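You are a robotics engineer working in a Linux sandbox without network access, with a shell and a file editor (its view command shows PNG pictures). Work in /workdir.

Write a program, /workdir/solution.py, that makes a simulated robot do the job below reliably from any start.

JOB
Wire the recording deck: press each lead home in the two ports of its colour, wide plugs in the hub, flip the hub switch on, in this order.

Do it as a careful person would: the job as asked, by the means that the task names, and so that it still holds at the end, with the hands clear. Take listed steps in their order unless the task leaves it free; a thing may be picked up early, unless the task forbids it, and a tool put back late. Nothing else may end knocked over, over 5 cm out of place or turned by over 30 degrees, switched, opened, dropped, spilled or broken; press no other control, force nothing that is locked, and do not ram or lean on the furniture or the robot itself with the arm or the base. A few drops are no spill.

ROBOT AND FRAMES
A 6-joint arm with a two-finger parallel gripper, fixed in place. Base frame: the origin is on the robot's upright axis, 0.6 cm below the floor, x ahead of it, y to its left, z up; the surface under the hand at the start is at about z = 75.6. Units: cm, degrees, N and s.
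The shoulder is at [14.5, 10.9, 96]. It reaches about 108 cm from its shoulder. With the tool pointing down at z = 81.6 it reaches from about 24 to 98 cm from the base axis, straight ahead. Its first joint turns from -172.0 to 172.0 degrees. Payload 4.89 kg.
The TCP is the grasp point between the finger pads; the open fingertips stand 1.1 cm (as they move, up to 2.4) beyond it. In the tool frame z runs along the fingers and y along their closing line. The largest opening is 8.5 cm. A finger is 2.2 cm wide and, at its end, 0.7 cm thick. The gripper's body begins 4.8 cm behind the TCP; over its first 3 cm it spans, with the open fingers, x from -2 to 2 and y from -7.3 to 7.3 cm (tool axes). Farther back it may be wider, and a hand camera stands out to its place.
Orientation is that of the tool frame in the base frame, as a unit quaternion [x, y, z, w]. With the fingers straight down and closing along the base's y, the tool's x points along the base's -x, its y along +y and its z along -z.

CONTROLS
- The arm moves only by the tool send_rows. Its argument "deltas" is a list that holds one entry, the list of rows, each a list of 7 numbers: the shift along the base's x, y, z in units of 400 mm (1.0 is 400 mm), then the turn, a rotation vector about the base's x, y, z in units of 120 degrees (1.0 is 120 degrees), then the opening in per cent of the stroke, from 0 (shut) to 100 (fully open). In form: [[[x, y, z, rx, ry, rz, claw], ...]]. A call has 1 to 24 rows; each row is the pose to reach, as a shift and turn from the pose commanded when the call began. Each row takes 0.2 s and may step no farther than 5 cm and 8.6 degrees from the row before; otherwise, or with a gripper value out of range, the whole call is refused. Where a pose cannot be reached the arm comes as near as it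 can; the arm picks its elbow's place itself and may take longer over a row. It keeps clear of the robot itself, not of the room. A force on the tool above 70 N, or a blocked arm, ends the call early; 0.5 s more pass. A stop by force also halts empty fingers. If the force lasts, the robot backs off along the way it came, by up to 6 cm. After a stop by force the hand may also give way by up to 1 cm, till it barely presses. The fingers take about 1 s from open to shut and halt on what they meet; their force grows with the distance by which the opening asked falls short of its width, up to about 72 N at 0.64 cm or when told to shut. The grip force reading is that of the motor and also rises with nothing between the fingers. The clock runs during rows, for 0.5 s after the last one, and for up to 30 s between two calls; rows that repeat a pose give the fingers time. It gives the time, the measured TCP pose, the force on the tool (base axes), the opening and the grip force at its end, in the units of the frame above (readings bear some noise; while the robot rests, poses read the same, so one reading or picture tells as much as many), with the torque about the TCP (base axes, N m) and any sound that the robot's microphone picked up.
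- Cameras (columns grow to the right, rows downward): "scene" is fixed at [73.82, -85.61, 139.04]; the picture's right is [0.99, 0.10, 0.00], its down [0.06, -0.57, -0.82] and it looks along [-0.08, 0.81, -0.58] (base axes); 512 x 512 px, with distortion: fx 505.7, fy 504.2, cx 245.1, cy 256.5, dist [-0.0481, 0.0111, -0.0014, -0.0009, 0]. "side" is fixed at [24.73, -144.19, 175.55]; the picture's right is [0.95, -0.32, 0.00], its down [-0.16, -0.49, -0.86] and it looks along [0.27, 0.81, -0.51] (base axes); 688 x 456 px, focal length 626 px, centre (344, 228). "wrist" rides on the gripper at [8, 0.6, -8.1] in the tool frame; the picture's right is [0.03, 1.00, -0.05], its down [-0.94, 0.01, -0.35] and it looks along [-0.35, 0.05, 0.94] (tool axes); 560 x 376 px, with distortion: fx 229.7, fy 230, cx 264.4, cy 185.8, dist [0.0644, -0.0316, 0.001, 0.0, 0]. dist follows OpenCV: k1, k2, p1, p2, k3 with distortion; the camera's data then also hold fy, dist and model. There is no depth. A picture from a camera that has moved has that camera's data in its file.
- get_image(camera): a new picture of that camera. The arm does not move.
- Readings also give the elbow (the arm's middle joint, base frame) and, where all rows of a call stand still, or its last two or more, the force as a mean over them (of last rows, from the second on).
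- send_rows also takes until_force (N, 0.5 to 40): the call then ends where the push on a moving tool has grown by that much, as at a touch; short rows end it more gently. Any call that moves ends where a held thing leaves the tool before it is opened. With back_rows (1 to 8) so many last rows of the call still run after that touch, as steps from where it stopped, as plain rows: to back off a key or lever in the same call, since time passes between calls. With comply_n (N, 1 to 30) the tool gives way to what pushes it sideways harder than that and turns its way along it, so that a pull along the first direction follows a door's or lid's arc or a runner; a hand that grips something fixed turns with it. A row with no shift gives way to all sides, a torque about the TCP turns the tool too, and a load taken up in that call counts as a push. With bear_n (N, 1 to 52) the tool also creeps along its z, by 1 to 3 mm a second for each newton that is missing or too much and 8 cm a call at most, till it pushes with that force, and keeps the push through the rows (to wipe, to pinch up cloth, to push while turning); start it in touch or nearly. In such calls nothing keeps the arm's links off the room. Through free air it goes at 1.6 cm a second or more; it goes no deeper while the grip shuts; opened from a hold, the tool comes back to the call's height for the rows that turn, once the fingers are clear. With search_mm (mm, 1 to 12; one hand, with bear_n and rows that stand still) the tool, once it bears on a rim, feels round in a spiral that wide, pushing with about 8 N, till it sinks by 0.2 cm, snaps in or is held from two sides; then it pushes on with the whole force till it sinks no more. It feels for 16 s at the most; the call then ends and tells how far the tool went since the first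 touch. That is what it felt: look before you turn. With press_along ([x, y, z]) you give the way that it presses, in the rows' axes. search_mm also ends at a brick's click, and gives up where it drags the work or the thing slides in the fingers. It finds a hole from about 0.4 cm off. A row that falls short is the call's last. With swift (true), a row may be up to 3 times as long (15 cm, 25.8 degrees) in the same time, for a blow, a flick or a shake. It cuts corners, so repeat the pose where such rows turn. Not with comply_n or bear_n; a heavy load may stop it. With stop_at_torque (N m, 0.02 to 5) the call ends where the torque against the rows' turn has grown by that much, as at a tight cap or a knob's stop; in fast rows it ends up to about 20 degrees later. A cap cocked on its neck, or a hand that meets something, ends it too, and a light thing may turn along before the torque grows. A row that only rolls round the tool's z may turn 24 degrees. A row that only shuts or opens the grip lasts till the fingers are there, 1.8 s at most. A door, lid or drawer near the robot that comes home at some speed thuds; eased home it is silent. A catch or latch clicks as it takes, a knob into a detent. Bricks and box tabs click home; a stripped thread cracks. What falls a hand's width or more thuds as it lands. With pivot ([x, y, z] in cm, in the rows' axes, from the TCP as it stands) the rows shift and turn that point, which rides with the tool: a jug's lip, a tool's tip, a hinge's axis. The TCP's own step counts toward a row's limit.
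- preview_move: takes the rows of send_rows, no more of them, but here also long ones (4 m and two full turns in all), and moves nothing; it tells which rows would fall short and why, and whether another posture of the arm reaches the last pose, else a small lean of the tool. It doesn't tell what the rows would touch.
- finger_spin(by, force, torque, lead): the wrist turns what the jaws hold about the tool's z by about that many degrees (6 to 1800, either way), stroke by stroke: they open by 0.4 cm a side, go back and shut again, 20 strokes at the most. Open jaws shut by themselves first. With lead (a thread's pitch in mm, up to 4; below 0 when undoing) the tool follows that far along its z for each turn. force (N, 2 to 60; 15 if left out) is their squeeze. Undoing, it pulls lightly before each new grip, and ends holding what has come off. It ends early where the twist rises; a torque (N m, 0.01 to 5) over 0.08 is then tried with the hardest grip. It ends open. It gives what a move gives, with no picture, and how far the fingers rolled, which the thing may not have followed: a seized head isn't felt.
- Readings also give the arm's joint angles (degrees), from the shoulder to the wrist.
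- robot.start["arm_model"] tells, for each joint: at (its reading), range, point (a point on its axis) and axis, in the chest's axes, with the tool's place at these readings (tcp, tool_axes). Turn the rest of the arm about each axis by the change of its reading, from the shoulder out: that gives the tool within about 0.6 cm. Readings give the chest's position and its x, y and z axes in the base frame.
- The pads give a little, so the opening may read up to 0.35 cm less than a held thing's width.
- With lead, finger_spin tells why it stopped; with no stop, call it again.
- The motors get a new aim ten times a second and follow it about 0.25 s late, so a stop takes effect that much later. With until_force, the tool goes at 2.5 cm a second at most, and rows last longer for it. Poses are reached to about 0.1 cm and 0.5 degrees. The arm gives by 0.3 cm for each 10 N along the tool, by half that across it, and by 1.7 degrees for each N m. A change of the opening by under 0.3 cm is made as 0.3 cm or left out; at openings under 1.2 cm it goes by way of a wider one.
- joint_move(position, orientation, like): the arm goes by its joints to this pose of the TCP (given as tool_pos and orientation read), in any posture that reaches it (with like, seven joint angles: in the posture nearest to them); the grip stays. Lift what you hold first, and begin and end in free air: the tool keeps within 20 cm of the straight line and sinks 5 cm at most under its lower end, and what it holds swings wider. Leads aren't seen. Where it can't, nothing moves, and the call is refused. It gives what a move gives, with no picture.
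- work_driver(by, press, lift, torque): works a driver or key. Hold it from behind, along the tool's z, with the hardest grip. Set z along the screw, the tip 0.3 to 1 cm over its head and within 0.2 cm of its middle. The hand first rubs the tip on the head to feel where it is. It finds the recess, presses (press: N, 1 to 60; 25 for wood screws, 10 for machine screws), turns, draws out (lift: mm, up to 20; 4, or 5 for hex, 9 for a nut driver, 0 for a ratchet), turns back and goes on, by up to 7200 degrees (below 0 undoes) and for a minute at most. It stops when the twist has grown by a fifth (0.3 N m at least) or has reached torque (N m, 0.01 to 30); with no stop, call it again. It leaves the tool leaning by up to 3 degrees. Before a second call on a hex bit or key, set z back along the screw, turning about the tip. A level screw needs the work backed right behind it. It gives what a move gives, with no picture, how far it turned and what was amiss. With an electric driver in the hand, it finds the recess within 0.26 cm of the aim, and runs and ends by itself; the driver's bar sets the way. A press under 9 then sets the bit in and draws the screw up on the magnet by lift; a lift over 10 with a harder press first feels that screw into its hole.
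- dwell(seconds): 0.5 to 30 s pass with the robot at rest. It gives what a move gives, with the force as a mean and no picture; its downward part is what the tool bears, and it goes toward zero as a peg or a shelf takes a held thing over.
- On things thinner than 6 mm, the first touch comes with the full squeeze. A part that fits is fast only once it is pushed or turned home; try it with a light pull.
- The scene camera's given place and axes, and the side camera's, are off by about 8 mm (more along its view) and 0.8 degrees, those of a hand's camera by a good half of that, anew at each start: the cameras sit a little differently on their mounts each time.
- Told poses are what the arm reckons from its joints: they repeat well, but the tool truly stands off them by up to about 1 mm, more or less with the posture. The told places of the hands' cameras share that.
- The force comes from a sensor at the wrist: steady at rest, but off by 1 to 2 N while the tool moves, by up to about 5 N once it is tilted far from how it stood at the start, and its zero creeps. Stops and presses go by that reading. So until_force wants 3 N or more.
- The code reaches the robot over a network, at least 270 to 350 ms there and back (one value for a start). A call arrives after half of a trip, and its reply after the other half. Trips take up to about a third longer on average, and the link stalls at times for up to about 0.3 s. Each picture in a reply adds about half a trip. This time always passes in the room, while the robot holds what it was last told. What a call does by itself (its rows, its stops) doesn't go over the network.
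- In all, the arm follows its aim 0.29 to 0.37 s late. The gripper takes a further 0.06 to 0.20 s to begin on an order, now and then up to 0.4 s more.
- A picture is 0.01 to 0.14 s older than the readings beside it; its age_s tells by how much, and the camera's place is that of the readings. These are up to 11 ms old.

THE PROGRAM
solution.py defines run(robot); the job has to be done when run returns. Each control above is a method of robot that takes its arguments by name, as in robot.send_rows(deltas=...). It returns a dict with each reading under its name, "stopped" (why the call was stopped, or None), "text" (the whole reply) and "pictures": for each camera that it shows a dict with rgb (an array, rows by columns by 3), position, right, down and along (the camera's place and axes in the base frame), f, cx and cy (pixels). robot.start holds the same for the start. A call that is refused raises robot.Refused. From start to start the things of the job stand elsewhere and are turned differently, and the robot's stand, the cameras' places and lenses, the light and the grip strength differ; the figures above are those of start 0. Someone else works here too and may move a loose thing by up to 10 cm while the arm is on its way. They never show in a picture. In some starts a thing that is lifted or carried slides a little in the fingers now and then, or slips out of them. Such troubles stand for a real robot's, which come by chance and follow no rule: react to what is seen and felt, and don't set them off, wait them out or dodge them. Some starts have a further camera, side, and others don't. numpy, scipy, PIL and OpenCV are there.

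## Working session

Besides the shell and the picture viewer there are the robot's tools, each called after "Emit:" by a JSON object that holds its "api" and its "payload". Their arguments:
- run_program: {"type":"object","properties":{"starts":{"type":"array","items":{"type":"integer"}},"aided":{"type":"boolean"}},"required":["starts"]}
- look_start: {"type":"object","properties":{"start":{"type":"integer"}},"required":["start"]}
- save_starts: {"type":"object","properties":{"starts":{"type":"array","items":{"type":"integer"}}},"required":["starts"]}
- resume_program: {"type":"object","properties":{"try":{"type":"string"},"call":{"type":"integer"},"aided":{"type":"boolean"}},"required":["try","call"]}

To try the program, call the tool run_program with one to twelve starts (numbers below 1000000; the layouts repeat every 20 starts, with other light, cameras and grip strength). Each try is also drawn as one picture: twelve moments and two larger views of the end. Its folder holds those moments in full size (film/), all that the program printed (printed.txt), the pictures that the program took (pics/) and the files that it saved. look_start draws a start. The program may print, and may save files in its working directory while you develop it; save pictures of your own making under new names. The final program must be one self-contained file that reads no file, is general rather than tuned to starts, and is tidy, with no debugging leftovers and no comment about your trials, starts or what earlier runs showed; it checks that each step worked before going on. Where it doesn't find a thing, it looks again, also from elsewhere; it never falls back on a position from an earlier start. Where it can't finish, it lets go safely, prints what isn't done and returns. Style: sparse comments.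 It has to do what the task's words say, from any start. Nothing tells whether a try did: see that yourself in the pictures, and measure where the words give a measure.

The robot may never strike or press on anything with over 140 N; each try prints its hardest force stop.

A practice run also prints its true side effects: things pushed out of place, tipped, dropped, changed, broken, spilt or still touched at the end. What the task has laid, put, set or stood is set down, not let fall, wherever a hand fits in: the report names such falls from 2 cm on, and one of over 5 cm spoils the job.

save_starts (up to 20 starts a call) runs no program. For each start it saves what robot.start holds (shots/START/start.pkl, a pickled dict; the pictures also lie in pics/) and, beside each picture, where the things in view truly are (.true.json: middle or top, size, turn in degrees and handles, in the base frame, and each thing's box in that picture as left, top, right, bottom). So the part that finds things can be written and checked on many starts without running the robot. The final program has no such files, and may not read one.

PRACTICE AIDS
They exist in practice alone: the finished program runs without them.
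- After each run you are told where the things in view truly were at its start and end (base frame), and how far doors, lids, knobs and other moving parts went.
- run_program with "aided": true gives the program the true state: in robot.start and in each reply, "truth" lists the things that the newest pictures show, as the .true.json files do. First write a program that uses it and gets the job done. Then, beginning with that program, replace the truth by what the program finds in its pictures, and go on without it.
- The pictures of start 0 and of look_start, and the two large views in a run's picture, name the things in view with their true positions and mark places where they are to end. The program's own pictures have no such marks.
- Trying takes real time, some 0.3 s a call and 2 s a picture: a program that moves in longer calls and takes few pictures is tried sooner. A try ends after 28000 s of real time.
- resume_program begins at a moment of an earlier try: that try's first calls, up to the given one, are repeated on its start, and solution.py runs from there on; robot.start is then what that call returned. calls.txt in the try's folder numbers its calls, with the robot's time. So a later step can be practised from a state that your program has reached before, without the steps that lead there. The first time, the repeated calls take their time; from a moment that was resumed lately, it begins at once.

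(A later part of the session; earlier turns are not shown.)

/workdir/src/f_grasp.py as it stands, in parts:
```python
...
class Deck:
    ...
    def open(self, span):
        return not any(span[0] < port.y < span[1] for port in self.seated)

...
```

```bash
cd /workdir && cat > t22.py <<'E'
import re,glob
for d in sorted(glob.glob('runs/038*')+glob.glob('runs/045*')+glob.glob('runs/049*')):
    try: t=open(d+'/notes.txt').read()
    except: continue
    out=[]
    for blk in re.split(r'\n  -> ',t)[1:]:
        if not blk.startswith('move'): continue
        s=re.search(r'shut (\S+) (\S+)',blk); e=re.search(r'eased (\S+) (\S+)',blk); u=re.search(r'up (\S+)',blk); l=re.search(r'laid \[.*?\] (\S+)',blk)
        if s: out.append(f"{s[1]}"+(f"e{e[1]}/{float(e[2]):.0f}" if e else '')+f">{u[1] if u else '-'}>{l[1] if l else '-'}"); F=s[2]
    print(d[5:],F,' '.join(out))
E
python t22.py; grep -A14 "narrow yellow to" runs/049_start43/notes.txt | tail -8 | cut -c1-140;  grep -A18 "narrow yellow to" runs/049_start43/notes.txt | tail -4 | cut -c1-140
```

```text
038_start14 58.3 0.24>0.24>0.2 0.28>0.24>0.24 0.2>0.16>0.16 0.12>0.12>0.12 0.24>0.2>0.08 0.2>0.2>0.2 0.24>0.24>0.2
038_start17 83.9 0.2>0.2>0.2 0.24>0.12>0.12 0.24>0.16>0.16 0.2>0.16>0.04 0.2>0.12>0.12 0.24>0.2>0.2
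038_start30 56.7 0.22>0.22>0.22 0.3>0.22>0.22 0.22>0.22>0.22 0.22>0.22>0.18 0.22>0.22>0.22 0.22>0.22>0.15 0.22>0.22>0.22
038_start31 87.2 0.24>0.17>0.12 0.19>0.17>0.05 0.24>0.17>0.07 0.19>0.19>0.19 0.07e0.29/13>0.29>0.29 0.19>0.05>0.0
038_start4 28.7 0.32>0.29>0.29 0.32>0.29>0.25 0.29>0.29>0.25 0.29>0.29>0.29 0.29>0.29>0.21
038_start7 96.5 0.0e0.28/9>0.28>0.28 0.2>0.2>0.2 0.2>0.08>0.0 0.0e0.2/0>->- 0.2>0.16>0.16 0.08e0.28/13>0.28>0.28 0.2>0.16>0.12
045_start32 29.7 0.28>0.25>0.08 0.28>0.28>0.28 0.2>0.2>0.2 0.28>0.28>0.17 0.28>0.28>0.28 0.28>0.28>0.28 0.28>0.28>0.28
045_start33 60.5 0.24>0.24>0.24 0.24>0.15>0.0 0.24>0.24>0.2 0.24>0.15>0.15 0.24>0.24>0.24 0.24>0.2>0.0 0.28>0.24>0.24 0.24>0.24>0.24
045_start34 65.2 0.23>0.19>0.04 0.23>0.19>0.11 0.15>0.15>0.15 0.27>0.27>0.27 0.23>0.19>0.11 0.11>0.11>0.11 0.23>0.19>0.04
045_start35 64.7 0.24>0.21>0.21 0.24>0.17>0.1 0.24>0.24>0.21 0.24>0.24>0.24 0.28>0.24>0.24 0.45>0.45>0.45 0.38>0.45>0.28 0.0e0.21/0>->- 0.21>0.21>0.21 0.28>0.28>0.24 0.24>0.24>0.21 0.07e0.21/38>0.21>0.21 0.24>0.24>0.24 0.07e0.28/8>0.28>0.28 0.24>0.24>0.24 0.21>0.21>0.21 0.24>0.17>0.0
045_start36 59.5 0.24>0.24>0.24 0.24>0.15>0.12 0.24>0.21>0.12 0.24>0.21>0.09 0.24>0.24>0.21 0.24>0.24>0.24 0.24>0.24>0.15
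045_start37 76.4 0.0e0.27/8>0.27>0.27 0.23>0.16>0.12 0.23>0.2>0.2 0.23>0.2>0.16 0.23>0.23>0.23 0.16>0.16>0.12 0.23>0.2>0.0 0.0e0.31/7>0.31>0.31
045_start38 50.4 0.23>0.21>0.12 0.28>0.23>0.21 0.28>0.23>0.23 0.28>0.23>0.21 0.28>0.28>0.28 0.28>0.28>0.23 0.28>0.28>0.28 0.28>0.28>0.28 0.28>0.28>0.28 0.28>0.28>0.28 0.28>0.28>0.28 0.23>0.23>0.23 0.39>0.39>0.53 0.28>0.23>0.16
045_start39 85.6 0.21>0.21>0.16 0.21>0.21>0.12 0.21>0.21>0.12 0.23>0.07>0.0 0.23>0.23>0.23 0.16>0.16>0.16 0.21>0.07>0.0
049_start40 71.5 0.0e0.23/19>0.29>0.29 0.23>0.17>0.0 0.23>0.2>0.17 0.2>0.2>0.2 0.12>0.12>0.12 0.23>0.23>0.2 0.23>0.09>0.0 0.2>0.2>0.2
049_start41 41.4 0.23>0.23>0.23 0.27>0.27>0.27 0.27>0.23>0.2 0.27>0.23>0.23 0.2>0.2>0.16 0.27>0.27>0.23
049_start42 44.9 0.26>0.23>0.07 0.23>0.2>0.07 0.26>0.23>0.17 0.26>0.2>0.17 0.26>0.23>0.23 0.26>0.23>0.23 0.26>0.26>0.26 0.26>0.26>0.2
049_start43 94.1 0.2>0.15>0.03 0.2>0.12>0.09 0.2>0.15>0.03 0.2>0.12>0.09 0.2>0.15>0.15 0.0e0.2/0>->- 0.09e0.27/14>0.27>0.27 0.2>0.12>0.0
049_start44 39.6 0.14>0.14>0.14 0.29>0.25>0.25 0.29>0.29>0.25 0.29>0.25>0.25 0.22>0.22>0.22 0.29>0.25>0.11 0.29>0.25>0.22
049_start45 26.0 0.31>0.29>0.24 0.29>0.29>0.29 0.29>0.29>0.29 0.29>0.29>0.29 0.19>0.19>0.19 0.29>0.24>0.12 0.31>0.29>0.29
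049_start46 94.0 0.2>0.08>0.0 0.13>0.13>0.08 0.24>0.2>0.08 0.2>0.2>0.2 0.2>0.13>0.0 0.15>0.15>0.15 0.13>0.13>0.08 0.2>0.13>0.0
049_start47 75.0 0.0e0.03/59>0.28>0.28 0.25>0.15>0.09 0.25>0.19>0.19 0.19>0.19>0.19 0.25>0.19>0.19 0.19>0.19>0.19 0.12>0.03>0.0 0.25>0.25>0.25 0.15>0.15>0.15 0.25>0.25>0.25 0.25>0.19>0.03 0.25>0.25>0.15
      -0.65 [-0.66  0.04 -0.05] [ 0.13  0.17 -0.12] 1.28 
      -0.35 [-0.38  0.   -0.05] [-0.73  0.7  -0.68] 1.28 
      -0.05 [-0.18  0.01 -0.05] [-3.41 -0.28  0.13] 1.28 
      0.25 [ 0.09  0.03 -0.06] [-4.59  0.31  0.47] 1.28 
      jab -0.16 [ 0.69 -0.01 -0.03] [-9.42 -2.    2.  ] 
  shift [ 0.4   0.   -0.32] [ 0.39  0.01 -0.34] 25 19
round 11 call 398 t 867 seated 4 latched 4 slid 0.1 0.7
  plan 1.3 B[-30,-23]2 O[-29,-21]2 R[-8,-2]2 W[-19,-12]2
   narrow [-5.62 -7.16  0.45] 3 score 0.89 grasp 0.0 cost 2.3
   wide [-5.66 -2.93  0.45] 0 score 0.89 grasp 0.0 cost 0.1
  -> move red [-25.5   7.5]
   pinch 0.1 [-24.5  -6.8] [-24.29  -6.86   0.  ] 3 -87
```

```bash
cd /workdir && ls && wc -l src/*.py && cat build.sh && cat src/g_job.py
```

```text
build.sh
e1.py
e2.py
e3.py
e4.py
e5.py
e6.py
e7.py
ed.py
hd.py
hs.py
lint.py
lv.py
mkres.py
pf.py
pics
pn.py
pu.py
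rd.sh
recal.py
rp.py
runs
shots
sm.py
solution.py
src
src_015
src_018
src_026
src_031
src_038
src_045
start0
t1.py
t10.py
t11.py
t12.py
t13.py
t14.py
t15.py
t16.py
t17.py
t18.py
t19.py
t2.py
t20.py
t21.py
t22.py
t3.py
t4.py
t5.py
t6.py
t7.py
t8.py
t9.py
th.py
tmp
tools.py
tq.py
tr.py
wj.py
   104 src/a_geom.py
    51 src/b_deck.py
    94 src/c_arm.py
   212 src/d_ports.py
    95 src/dev.py
   349 src/e_plugs.py
   299 src/f_grasp.py
    94 src/f_plan.py
   643 src/g_job.py
    47 src/x1.py
    39 src/x10.py
     9 src/x11.py
    27 src/x12.py
    29 src/x13.py
    36 src/x14.py
    40 src/x15.py
    17 src/x16.py
    59 src/x17.py
    49 src/x18.py
    61 src/x19.py
    22 src/x2.py
    34 src/x3.py
    29 src/x4.py
    22 src/x5.py
     6 src/x6.py
    35 src/x7.py
    26 src/x8.py
    44 src/x9.py
  2572 total
#!/bin/sh
# build.sh dev|final
cd /workdir
if [ "$1" = final ]; then cat src/[a-h]_*.py | grep -v '#DEV$' > solution.py; else cat src/[a-h]_*.py src/dev.py > solution.py; fi
python -c "import ast;ast.parse(open('solution.py').read())" && wc -l solution.py


CARRY_Z = 4.4
CARRY_X = -8.0
CLEAR_Z = 6.0
TRAVEL_Z = 10.5
HANGING_Z = 32.0
TURNING_Y = 19.0
PROBE_FORCE, PRESS_FORCE = 8.0, 26.0
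WALL_ROLL = 5.0
PLUG_SAG = 0.04
SLIDER_TOP = 7.0
ROUNDS = 60
MISREADINGS = (LookupError, ValueError, cv2.error)
# Stations for looking: the camera's place and the tool's lean.
OVERVIEW = [(-17, y, 22, -21) if k % 2 else (-14, y, 21, 0) for k, y in enumerate(np.linspace(-28, 24, 7))]
WIDE_SEARCH = [(-23, y, 24, -21) for y in (24, 8, -9, -26, -38)] + [(-10, y, 22, 0) for y in (-36, -19, -2, 15)]
LAYING_X = -4.5
# For laying a loop down: the share of the way back, and the height of the fingertips.
LAYING_PATH = [(0, HANGING_Z - SHUT_REACH), (0, 22), (0.14, 20.5), (0.37, 18), (0.65, 14), (0.88, 7), (0.96, 4)]
# Thrusts at a port, from where it begins to resist: the start, the aim and the place of rest.
THRUSTS = [(-0.1, 1.6, 1.05), (-2.3, 1.4, 1.2), (-1.2, 1.6, 1.25), (-2.3, 2.0, 1.2), (-0.2, 2.3, 1.5)]
SLID_TIDY, SLID_MOST = 2.2, 4.5
# Pushed off its middle, the deck turns by about this many degrees for each cm that it gives way.
DECK_TURN = 1.0
NEAREST_WRIST, HAND_LENGTH = 32.0, 26.6
GLANCES = ((0, 0, 0), (0, -8, -6), (-6, 6, -3), (6, 0, 4))


def mask_fixtures(view, deck):
    """Leaves in the view's free area only what may show loose leads."""
    mask = np.zeros(view.clear.shape, np.uint8)
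    solids = [lattice((0.05, 7), (y, y + 4), (0, 7)).reshape(-1, 3) for y in range(-32, 32, 4)]
    solids += [seat(port)(part) for port in deck.seated for part in plug_parts(port.kind, 0.15)[:2]]
    for corners in solids:
        if ((corners - view.pose.p) @ view.pose.R[:, 2]).min() > 1:
            paint(view, corners, mask)
    view.free = view.clear * (1 - mask)
    return view


def best_fit(plug, views, spread, changes):
    """The best of several fits that begin at these changes of the plug's pose."""
    fits = [fit_plug(plug._replace(pose=plug.pose * change), views, plug.pose, spread) for change in changes]
    fits = [fit._replace(score=fit.score * coverage(fit, views, body_points(fit.kind)) ** 0.5) for fit in fits]
    return max(fits, key=lambda fit: fit.score - 0.15 * np.linalg.norm(fit.pose.p - plug.pose.p))


class Hand:
    """The moves that the job is made of."""

    def __init__(self, arm, deck):
        self.arm, self.deck = arm, deck

    def route(self, goal, **options):
        """Goes to the goal, by way of the deck's middle where the hand would sweep the wall."""
        here = self.arm.pose
        turn = heading(goal) - heading(here)
        if abs(turn) < 150 and all(self.deck.fits(pose, 2, WALL_Y + 0.5) for pose in between(here, goal, 2, 8)):
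            return self.arm.move(goal, **options)
        first, last = (pose.shifted(y=min(TURNING_Y - pose.p[1], 0)) for pose in (here, goal))
        halfway = Pose((first.p + last.p) / 2, attitude(heading(here) + turn / 2))
        return self.arm.move(first, halfway, last, goal, **options)

    def rise(self):
        """Takes the empty hand up, opening on the way, and sheds cords that cling in or round the fingers."""
        arm, here = self.arm, self.arm.pose
        if not self.deck.fits(here, arm.gap, WALL_Y - 0.5):
            here = Pose(here.p, rot("x", WALL_ROLL) @ here.R)
        for gap in (None, 3, 6) if here.p[2] < TRAVEL_Z - 1 else ():
            if gap:
                arm.move(here.shifted(z=0.5), step=0.5, rest=4, gap=gap, until_force=6)
            clear = here.shifted(z=max(CLEAR_Z - here.p[2], 0))
            if not (arm.move(clear, step=1, rest=0, until_force=8)
                    or arm.move(here.shifted(z=TRAVEL_Z - here.p[2]), step=1, rest=0, until_force=8,
                                gap=max(arm.gap, 4.5 * self.deck.fits(clear, 4.5, WALL_Y + 0.5)))):
                if np.linalg.norm(arm.force[:2]) > 2.5:
                    note('   hooked', arm.force) #DEV
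                    arm.move(arm.pose.shifted(z=12), step=1, gap=1.3, until_force=12)
                break
            note('   rise stopped', self.arm.force, extra(self.arm.reply)) #DEV

    def look_from(self, stations):
        self.rise()
        if abs(stations[0][1] - self.arm.pose.p[1]) > abs(stations[-1][1] - self.arm.pose.p[1]):
            stations = stations[::-1]
        views = []
        for *place, lean in stations:
            self.route(Pose(place, attitude(0, lean)) * Pose(-self.arm.mount.p), step=4.9, rest=2, gap=STROKE)
            views.append(self.arm.look())
        return views

    def descend(self, tool, gap, leeway, landing=None, to_touch=False):
        """Brings the open fingers down round something; False if they land too high."""
        arm = self.arm
        if landing:
            if not self.descend(landing, 0, 0.3):
                return False
            stopped = arm.move(tool.shifted(z=landing.p[2] - tool.p[2]), step=0.3, until_force=6)
            arm.move(gap=gap, rest=4)
        else:
            self.route(tool.shifted(z=5.5), gap=gap, rest=0 if arm.gap < gap + 3.5 else 3)
            stopped = arm.move(tool.shifted(z=1.2), step=0.5, rest=0, until_force=6)
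        if not (stopped or arm.move(tool, step=0.25, until_force=5)) and to_touch:
            arm.move(tool.shifted(z=-0.35), step=0.1, until_force=3)
        note('   landed', arm.pose.p - tool.p, extra(arm.reply)) #DEV
        return arm.pose.p[2] - tool.p[2] < leeway

    def shut(self):
        """Shuts the fingers, and eases them if they squeeze a cord flat; True if they hold something."""
        arm = self.arm
        arm.move(gap=0, rest=3)
        note('   shut', arm.reply['opening'], arm.reply['gripper_force'], extra(arm.reply)) #DEV
        if arm.reply["opening"] < 0.1:
            arm.move(gap=CORD_GAP, rest=10)
            note('   eased', arm.reply['opening'], arm.reply['gripper_force'], extra(arm.reply)) #DEV
        if not arm.holding:
            self.release()
        return arm.holding

    def carry(self, goal):
        """Takes what is held to the goal, low over the deck; False if it snags or slips out."""
        here = self.arm.pose
        lifted = here.shifted(x=min(CARRY_X + 2 - here.p[0], 0), z=max(goal.p[2] - here.p[2], 0))
        stopped = (self.arm.move(lifted, step=0.5, rest=0, until_force=9)
                   or self.route(goal, step=2, rest=2, until_force=9))
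        note('   carried', self.arm.force, self.arm.reply['opening'], extra(self.arm.reply)) #DEV
        return not stopped

    def release(self):
        self.arm.move(gap=max(self.arm.reply["opening"] + 0.7, 1.3), rest=3)

    def lower(self, height):
        """Sets what is held down on the deck right below and lets go."""
        here = self.arm.pose
        self.arm.move(here.shifted(z=height - here.p[2]), step=0.4, until_force=5)
        self.release()

    def let_go(self):
        if self.arm.holding:
            self.lower(SHUT_REACH + 0.2)
        self.rise()

    def lay_loop(self, lead, place, goal):
        """Lifts a lead by the bend held at this place and lays it at the goal, plugs first.

        A crossed lead is turned round; its bend is then let go tilted, so that the cord isn't wrung."""
        arm, gripped = self.arm, self.arm.pose
        top = gripped.shifted(*(lead.ends.mean(0) - place.p)[:2] / 2, HANGING_Z - gripped.p[2])
        top.p[1] = min(top.p[1], max(gripped.p[1], TURNING_Y))
        if arm.move(top, step=2, rest=0, until_force=7) and np.linalg.norm(arm.force) > 3:
            note('   snagged', arm.pose.p, arm.force, extra(arm.reply)) #DEV
            arm.move(gripped.shifted(z=2), step=1)
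            self.lower(gripped.p[2] + 0.2)
            return
        turned = self.deck.crossed(lead, place)
        note('   up', arm.reply['opening'], arm.force, 'flip', turned, extra(arm.reply)) #DEV
        hold = hand_at((0, 0), 0, heading(place.inv() * gripped) + 180 * turned, 0)
        while goal[1] > 0 and not self.deck.fits(Pose(goal) * hold, PINCH_GAP):
            goal = goal - (0, 0.5, 0)
        room = (np.linalg.norm(arm.frame(goal)[:2]) - NEAREST_WRIST) / HAND_LENGTH
        tilt = rot("y", -turned * np.degrees(np.arcsin(np.clip(room, 0, 0.85))))
        path = [Pose((LAYING_X + share * (goal[0] - LAYING_X), goal[1], z), tilt) * hold for share, z in LAYING_PATH]
        arm.move(top, step=1.5, rest=0)
        self.route(Pose(path[0].p - (4, 0, 0), hold.R), step=2.2, rest=0)
        arm.move(path[0], step=0.8, turn=5, rest=4)
        arm.move(*path[1:], step=1.3, rest=0)
        note('   laid', arm.pose.p - path[-1].p, arm.reply['opening'], arm.reply['joint angles'][3], extra(arm.reply)) #DEV
        if turned:
            self.release()
            arm.move(arm.pose * Pose((0, 0, -4)), Pose(goal + (0, 0, TRAVEL_Z + 2), hold.R), step=1, rest=0)
        else:
            arm.move(Pose(goal + (0, 0, 1.2)) * hold, step=1.3, rest=0)
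            self.lower(SHUT_REACH + 0.2)

    def approach(self, port, hold, search):
        """Brings the held plug before its port; returns the tool's pose for the plug at home, or None."""
        arm, roll = self.arm, 0
        if not self.deck.admits(port, hold, 0.4):
            return None
        for _ in range(3):
            home = seat(port) * Pose((0, 0, PLUG_SAG), rot("x", roll)) * hold.inv()
            before = home.shifted(x=-port.kind.tip - 0.4)
            above = before.shifted(x=-0.3, z=max(arm.pose.p[2] - before.p[2], 0))
            if not arm.move(above, before, step=0.5, until_force=5):
                break
            note('   blocked', arm.pose.p - before.p, arm.force, extra(arm.reply)) #DEV
            roll = by_wall(port) * min(roll + 2 + 8 * abs(before.p[1] - arm.pose.p[1]), 7)
        else:
            return None
        if search:
            arm.move(rest=3, bear_n=9, search_mm=6, press_along=arm.frame.R[:, 0].tolist())
            arm.aim = arm.measured()
            note('   search', arm.pose.p - home.p, arm.force, arm.reply['opening'], extra(arm.reply, 100)) #DEV
            home = home.shifted(0, *(arm.pose.p - home.p)[1:])
        return home

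    def push(self, port, home):
        """Feels the tip in until the port resists, then thrusts until the plug snaps home or is blocked.

        Where the light deck gives way instead of the port, a short run-up lets its inertia hold it."""
        arm, latched, thrusts, tip = self.arm, self.arm.latched, list(THRUSTS), port.kind.tip
        depth, limit, given = max(arm.pose.p[0] - home.p[0] + 0.1, 0.15 - tip), 0.9, 0
        mouth = Pose((0, port.y, 0))
        while thrusts and depth < limit and arm.latched <= latched:
            stopped = arm.move(home.shifted(x=depth), step=0.2, rest=2)
            (reached, aside, _), force = arm.pose.p - home.p, -arm.force[0]
            note(f'      {depth:.2f}', arm.pose.p - home.p, arm.force, arm.reply['opening'], extra(arm.reply)) #DEV
            on_rim = force > PROBE_FORCE and reached < max(0.22 - tip, -0.85)
            if stopped or on_rim or force > PRESS_FORCE or arm.latched > latched:
                break
            if force > 4 and reached > -0.58:
                onset = max(reached - force / 30, -0.72)
                gave = max(onset + 0.6 - given, 0)
                turn = rot("z", -DECK_TURN * gave * np.clip(port.y / 8, -1, 1))
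                home, given = mouth * Pose((0, aside, 0), turn) * mouth.inv() * home, given + gave
                start, aim, depth = onset + np.array(thrusts.pop(0))
                arm.move(home.shifted(x=start), step=0.7, rest=2)
                arm.send([home.shifted(x=x) for x in (aim, depth, depth)])
                note(f'      jab {start:.2f}', arm.pose.p - home.p, arm.force, extra(arm.reply)) #DEV
                limit = min(depth + 1.5, SLID_MOST - self.deck.slid(port.y))
            else:
                depth += 0.3

    def draw_back(self):
        """Draws the deck back to its first place, with the open hand astride the hub."""
        arm, deck = self.arm, self.deck
        y = np.clip(10 * (deck.slid(27) / max(deck.slid(0), 0.1) - 1), -8.5, 8.5)
        astride = Pose((HUB_DEPTH / 2, y, 4.9), rot("y", -4) @ attitude(-90))
        note('  -> draw back', round(y, 1), np.array([deck.slid(k) for k in (-27, 0, 27)])) #DEV
        arm.move(astride.shifted(z=8), gap=STROKE, rest=0)
        if not arm.move(astride.shifted(z=3), astride, step=0.5, until_force=6):
            arm.move(astride.shifted(x=-deck.slid(y) - (STROKE - HUB_DEPTH) / 2 - 0.6), step=0.4, until_force=30)
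            note('   drawn', arm.pose.p - astride.p, arm.force, extra(arm.reply)) #DEV
            arm.move(arm.pose.shifted(x=0.9), rest=0)
        arm.move(arm.pose.shifted(z=8), step=2, rest=0)
        deck.frame = arm.frame = arm.frame * Pose((arm.pose.p[0] - astride.p[0], 0, 0))

    def resists(self):
        """Pulls lightly at the held plug; if it is fast, the hand returns."""
        arm, here = self.arm, self.arm.pose
        arm.move(here)
        stopped = arm.move(here.shifted(x=-1.8), step=0.25, rest=2, until_force=7)
        note('   pulled', arm.pose.p - here.p, arm.force, extra(arm.reply)) #DEV
        fast = arm.holding and (stopped or arm.force[0] > 3.5)
        if fast:
            arm.move(here, step=0.25)
        return fast

    def leave(self, port, latched):
        """Lets go of the plug if it has snapped home since this count, or holds; True if so."""
        arm = self.arm
        if arm.latched <= latched and not self.resists():
            return False
        arm.move(arm.pose)
        self.release()
        self.deck.seated.add(port)
        if arm.latched > latched:
            self.deck.snapped.add(port)
        return True

    def press_again(self, port, depth):
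        """Takes a new grip of a plug that stands this deep in its port; it ends at home or on the deck."""
        latched, gap = self.arm.latched, 2 * port.kind.half_width + 0.8
< truncated lines 361-434 >
...other for other in self.plugs if other is not plug]
        return plan_grasp(seen_as or plug, port, others, [*close, *self.views], self.deck, self.tried)

    def options(self, lead):
        """The lead's loose plugs, each with a cost, its port and its grasp, the best first."""
        ports = sorted((port for port in self.deck.vacant if port.colour == lead.colour), key=lambda p: p.y)
        options, crossing = [], 0.9 if self.deck.crossed(lead) else 4
        for plug in sorted(lead.plugs, key=lambda plug: plug.pose.p[1]):
            port = next(port for port in ports if port.kind == plug.kind)
            ports.remove(port)
            grasp = self.grasp_for(plug, port)
            cost = grasp.cost + 0.01 * abs(plug.pose.p[1] - port.y) + 0.5 * self.setbacks[port]
            if not grasp.firm:
                cost += 0.5 * free_spots(plug.colour, plug.pose.p, self.leads, self.tops, self.deck)[1][0]
            for mate in (other for other in lead.plugs if other is not plug):
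                before, after = plug.pose.p[1] - mate.pose.p[1], port.y - mate.pose.p[1]
                cost += grasp.firm * (3 * ramp(abs(after), 3.5, 1.5) + (before * after < 0) * crossing
                                      + 0.08 * max(abs(after) - 18, 0))
            note(f'   {plug.kind.name}', plug.pose.p, f'{plug.pose.yaw:.0f} score {plug.score:.2f} grasp {grasp.cost:.1f} cost {cost:.1f}') #DEV
            if grasp.cost < 6:
                options.append((cost, plug, port, grasp))
        return sorted(options, key=lambda option: option[0])

    def pick(self, plug, port, grasp):
        """Looks again from close by and grips the plug; returns it with the grasp used, or None."""
        arm = self.arm
        self.route(grasp.tool.shifted(z=TRAVEL_Z - grasp.tool.p[2]), gap=4.5, rest=0)
        arm.move(grasp.tool.shifted(z=5.5), step=2, rest=2)
        close = mask_fixtures(read_colours(arm.look()), self.deck)
        again = best_fit(plug, [close], (0.4, 0.4, 0.03, 1, 1, 12), [Pose()])
        note('   close', (plug.pose.inv() * again.pose).p, round(again.pose.yaw - plug.pose.yaw), round(again.score, 2)) #DEV
        if again.score < 0.2:
            return None
        grasp = self.grasp_for(plug, port, [close], again)
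        if not grasp.tool:
            return None
        show_grasp(self, again, grasp, close) #DEV
        leeway = 0.45 if grasp.on_body else 0.25
        if self.descend(grasp.tool, grasp.gap + 0.05, leeway, grasp.landing, not grasp.on_body) and self.shut():
            return again, grasp
        return None

    def lay_aside(self, plug, gripped):
        """Lays the plug down in a free place, pointing at the ports as far as the wrist allows."""
        hold = plug.pose.inv() * gripped
        level = plug.pose.p[2] - on_ground(plug.pose.p)[2]
        spots = free_spots(plug.colour, plug.pose.p, self.leads, self.tops, self.deck)[0]
        for spot, share in product(spots, (1, 0.7, 0.4, 0)):
            turn = -share * plug.pose.yaw
            tool = Pose((*spot[:2], level), rot("z", turn) @ plug.pose.R) * hold
            if abs(heading(gripped) + turn) < 175 and self.deck.fits(tool, 2.4):
                note('   aside', spot[:2], share) #DEV
                self.carry(tool.shifted(z=CARRY_Z - 1))
                break
        self.lower(gripped.p[2] + 0.05)

    def held(self, plug, hold):
        """The plug's pose in the tool frame, corrected if a new picture shows that it has slid."""
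        view = read_colours(self.arm.look())
        plug = plug._replace(pose=self.arm.pose * hold)
        kept = best_fit(plug, [view], (0.08, 0.05, 0.03, 1, 1.5, 2), [Pose()])
        slid = best_fit(plug, [view], (0.3, 0.05, 0.05, 1, 1.5 if plug.colour == "white" else 3, 2),
                        [Pose((x, 0, 0)) for x in (0, -0.6, 0.6)])
        fit = slid if slid.score > max(kept.score + 0.05, 0.4) else kept
        show_held(self, kept, hold, slid, view) #DEV
        return centred(fit.pose, self.arm.pose)

    def wire(self, plug, port, grasp):
        """One go at a plug: it ends in its port or on the deck. True if that was the plan."""
        arm = self.arm
        picked = self.pick(plug, port, grasp)
        if not picked:
            return False
        (plug, grasp), gripped = picked, arm.pose
        askew = abs(arm.reply["opening"] - 2 * plug.kind.half_width) > min(0.06 + 0.015 * self.setbacks[port], 0.15)
        if grasp.landing:
            way = -(plug.kind.tip + 2.8) * direction(plug.pose.yaw)
            arm.move(gripped.shifted(*way, 0.2), step=0.4, rest=0, until_force=6)
        if askew or not grasp.firm:
            self.lay_aside(plug, gripped)
            return not grasp.firm
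        hold = centred(plug.pose, gripped)
        waiting = Pose((CARRY_X, min(port.y, 25), CARRY_Z)) * hold.inv()
        if not self.carry(waiting) or arm.reply["opening"] < 0.8:
            self.lower(gripped.p[2])
            return False
        for search in (False, True):
            hold, latched = self.held(plug, hold), arm.latched
            if home := self.approach(port, hold, search):
                if arm.latched <= latched:
                    self.push(port, home)
                deck_gave = arm.pose.p[0] > home.p[0] + 1
                if self.leave(port, latched):
                    return True
            arm.move(arm.pose.shifted(x=-1), waiting, step=1, rest=2)
            if not arm.holding or (home and deck_gave):
                break
        self.lay_aside(plug, gripped)
        return False

    def pinch(self, lead, wish):
        """Grips the cord near where the wish costs least; returns that place, or None."""
        x, y, _ = lead.cord[wish(lead.cord).argmin()]
        close = read_colours(self.look_from([(min(x, -11), min(y, 24), 19, -18)])[0])
        cost, place, tool, gap = plan_pinch(lead, wish, close, self.deck, self.tried)
        note(f'   pinch {cost:.1f}', np.array([x, y]), *((place.p, round(place.yaw), round(heading(tool))) if tool else ())) #DEV
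        if not tool:
            return None
        show_pinch(tool, close, gap) #DEV
        self.tried.append(tool)
        return place if self.descend(tool, gap, 0.5, to_touch=True) and self.shut() else None

    def relocate(self, lead, middle, leeway):
        """Moves a whole lead, by the bend of its loop, to about this y."""
        reach = distance_to(lead.ends, lead.cord)
        bend = reach[reach < LOOP_LENGTH + 3].max()
        goal = loop_place(lead.colour, middle, leeway, self.tops)
        note(f'  -> move {lead.colour}', goal[:2]) #DEV
        self.shifts[lead.colour] += 1
        self.fumbles[lead.colour] = 0
        self.laid.add(lead.colour)
        place = self.pinch(lead, lambda points: 0.5 * abs(distance_to(lead.ends, points) - bend))
        if place:
            splay = 1.5 * max(bend - distance_to(lead.ends, place.p) - 1.5, 0)
            goal[1] = np.clip(goal[1], BERTHS[0] + splay / 2, BERTHS[-1] - splay)
            self.lay_loop(lead, place, goal)
        return bool(place)

    def tug(self, lead):
        """Draws an end that can't be made out or reached into the open, by its cord."""
        note(f'  -> tug {lead.colour}') #DEV
        self.laid.discard(lead.colour)
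        place = self.pinch(lead, lambda points: 0.2 * abs(distance_to(lead.ends, points) - 6))
        if place:
            gripped = self.arm.pose
            end = lead.ends[distance_to(place.p[None], lead.ends).argmin()]
            for spot in free_spots(lead.colour, end, self.leads, self.tops, self.deck)[0]:
                tool = gripped.shifted(*(spot - end)[:2])
                if self.deck.fits(tool, PINCH_GAP):
                    self.carry(tool.shifted(z=CARRY_Z))
                    break
            self.lower(gripped.p[2] + 0.05)
        return bool(place)

    def advance(self, lead, piled):
        """Does the next step toward wiring this lead; True if it went as planned."""
        options, span = self.options(lead), self.deck.span(lead.colour)
        if not self.deck.begun(lead.colour) and self.shifts[lead.colour] < 4 + self.setbacks[lead.colour] / 2:
            easy, hidden = sum(grasp.cost < 1 for *_, grasp in options) == 2, len(lead.plugs) < 2
            if hidden and lead.colour in self.laid:
                return self.tug(lead)
            awkward = hidden or self.deck.crossed(lead) or self.fumbles[lead.colour] > 1
            if remote(lead.lane, span) > 0.75 or awkward or (piled and not easy and self.deck.open(span)):
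                near_end = span[abs(span - lead.lane.mean()).argmin()]
                return self.relocate(lead, span.mean() if self.deck.open(span) else near_end, 8)
        if not options:
            return self.tug(lead)
        _, plug, port, grasp = options[0]
        note(f'  -> {plug.kind.name} {plug.colour} to {port.y:.1f}') #DEV
        if self.wire(plug, port, grasp):
            return True
        self.setbacks[port] += 1
        self.fumbles[port.colour] += 1
        self.tried.append(grasp.tool)
        return False

    def step(self):
        leads = self.leads
        levels = np.array([self.levels[lead.colour] for lead in leads])
        efforts = np.array([1 + 0.5 * self.shifts[lead.colour] + (lead.cord[:, 1].max() > 28) for lead in leads])
        lead, berth = plan_work(leads, levels, efforts, self.deck)
        if berth is None:
            done = self.advance(lead, any(touch(lead, other) > 0.5 for other in leads if other is not lead))
        else:
            done = self.relocate(lead, berth, 2.5)
        if done:
            self.levels[lead.colour] = max(self.levels.values(), default=0) + 1
        else:
            note('   FAILED') #DEV
            self.setbacks[lead.colour] += 1

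    def work(self):
        """Looks the deck over and does one step; True once there is nothing left to wire."""
        views = self.overview()
        note(f'round {len(_D.get("frames", ()))} call {ncalls()} t {self.arm.reply["time"]:.0f} seated {len(self.deck.seated)} latched {self.arm.latched} slid {self.deck.slid(-27):.1f} {self.deck.slid(27):.1f}') #DEV
        keep_state(self) #DEV
        if self.deck.most_slid > SLID_TIDY + 0.1 * self.shifts["deck"]:
            self.shifts["deck"] += 1
            self.draw_back()
            return False
        if not self.check_seats(views):
            return False
        in_sight = self.read_leads(views)
        show_round(self, views, self.plugs) #DEV
        if not self.deck.vacant:
            return True
        if not in_sight:
            self.read_leads(views + [read_colours(view) for view in self.look_from(WIDE_SEARCH)])
        if not self.leads:
            raise LookupError("no loose lead is in sight")
        self.step()
        return False

    def wire_all(self):
        mishaps = 0
        for _ in range(ROUNDS):
            if _ > DEV_ROUNDS: return False #DEV
            try:
                if self.work():
                    return True
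            except (*MISREADINGS, self.arm.robot.Refused):
                note(_tb.format_exc()) #DEV
                mishaps += 1
                if mishaps > 3:
                    raise
                self.let_go()
        return False

    def find_slider(self):
        """The middle of the red slider on top of the hub, or None."""
        cells = lattice(np.arange(1, 6.5, CELL), np.arange(-HUB_HALF, HUB_HALF, CELL), SLIDER_TOP - 0.2)
        views = []
        for stations in ([(-2, y, 23, -10) for y in (0, -12)], [(-6, y, 26, 0) for y in (-6, 6)]):
            views += [read_colours(view) for view in self.look_from(stations)]
            blobs, count = ndimage.label(hull(views, cells, lambda v: v.member["red"]) > 0.5)
            sizes = np.bincount(blobs.ravel())[1:]
            if count and sizes.max() > 50:
                note('  slider', cells[blobs == sizes.argmax() + 1].mean(0), sizes) #DEV
                return cells[blobs == sizes.argmax() + 1].mean(0)
        return None

    def switch_on(self):
        arm = self.arm
        first = slider = self.find_slider()
        for force in (12, 25, 40):
            if slider is None:
                break
            beside = Pose((slider[0], slider[1] + 2.2, SLIDER_TOP - 1.2 + SHUT_REACH), attitude())
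            arm.move(beside.shifted(z=4), gap=0, rest=5)
            arm.move(beside, step=0.5, until_force=5)
            arm.move(beside.shifted(y=first[1] - slider[1] - 5.5), step=0.2, until_force=force)
            note('  pushed', arm.pose.p - beside.p, arm.force, extra(arm.reply)) #DEV
            arm.move(arm.pose.shifted(y=0.6))
            slider = self.find_slider()
            if slider is not None and first[1] - slider[1] > 2:
                return True
        return False


def read_ports(arm):
    """Surveys the deck from close by; its ports, or None unless all twelve are made out."""
    places, views = survey(arm)
    if len(places) != PORT_COUNT:
        return None
    middle = Pose((0, places[3:9, 1].mean(), 0))
    arm.frame = arm.frame * middle
    views = [read_colours(arm.place(view)) for view in views]
    arm.cast = colour_cast(views)
    places = middle.inv()(places)
    outer = abs(places[:, 1]) > HUB_HALF
    if outer.sum() != len(LEADS):
        return None
    ports = [Port(colour, LEADS[colour][end], y) for end, group in enumerate((places[~outer], places[outer]))
             for colour, y in zip(label_colours(views, group), group[:, 1])]
    return sorted(ports, key=lambda port: port.y) if len(ports) == PORT_COUNT else None


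def sight_deck(arm, glance):
    """A rough frame for the deck, as seen from high above."""
    arm.move(arm.frame.inv() * arm.home * Pose(glance), rest=2, gap=STROKE)
    return find_deck([arm.picture("scene"), arm.picture("wrist")])


def locate(arm):
    """Sets the arm's frame on the deck and returns the deck, looking from elsewhere if need be."""
    for glance in GLANCES:
        arm.frame, arm.mount_fix = sight_deck(arm, glance), Pose()
        if ports := read_ports(arm):
            return Deck(arm.frame, ports)
    return None


def run(robot):
    arm = Arm(robot)
    deck = locate(arm)
    if not deck:
        print("Not done: the ports could not be made out; no lead is wired and the hub is off.")
        return
    job, switched = Job(arm, deck), False
    register(job) #DEV
    try:
        switched = job.wire_all() and job.switch_on()
        if switched and arm.latched < PORT_COUNT:
            job.wire_all()
    except (*MISREADINGS, robot.Refused) as trouble:
        print("Stopped:", trouble)
        note(_tb.format_exc()) #DEV
    job.let_go()
    for port in deck.vacant:
        print(f"Not done: a {port.kind.name} {port.colour} plug is not in its port.")
    if arm.latched < len(deck.seated):
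        print("Not done: a plug has not snapped home.")
    if deck.slid(0) > 5:
        print("Not done: the deck has slid out of its place.")
    if not switched:
        print("Not done: the hub is not switched on.")
```

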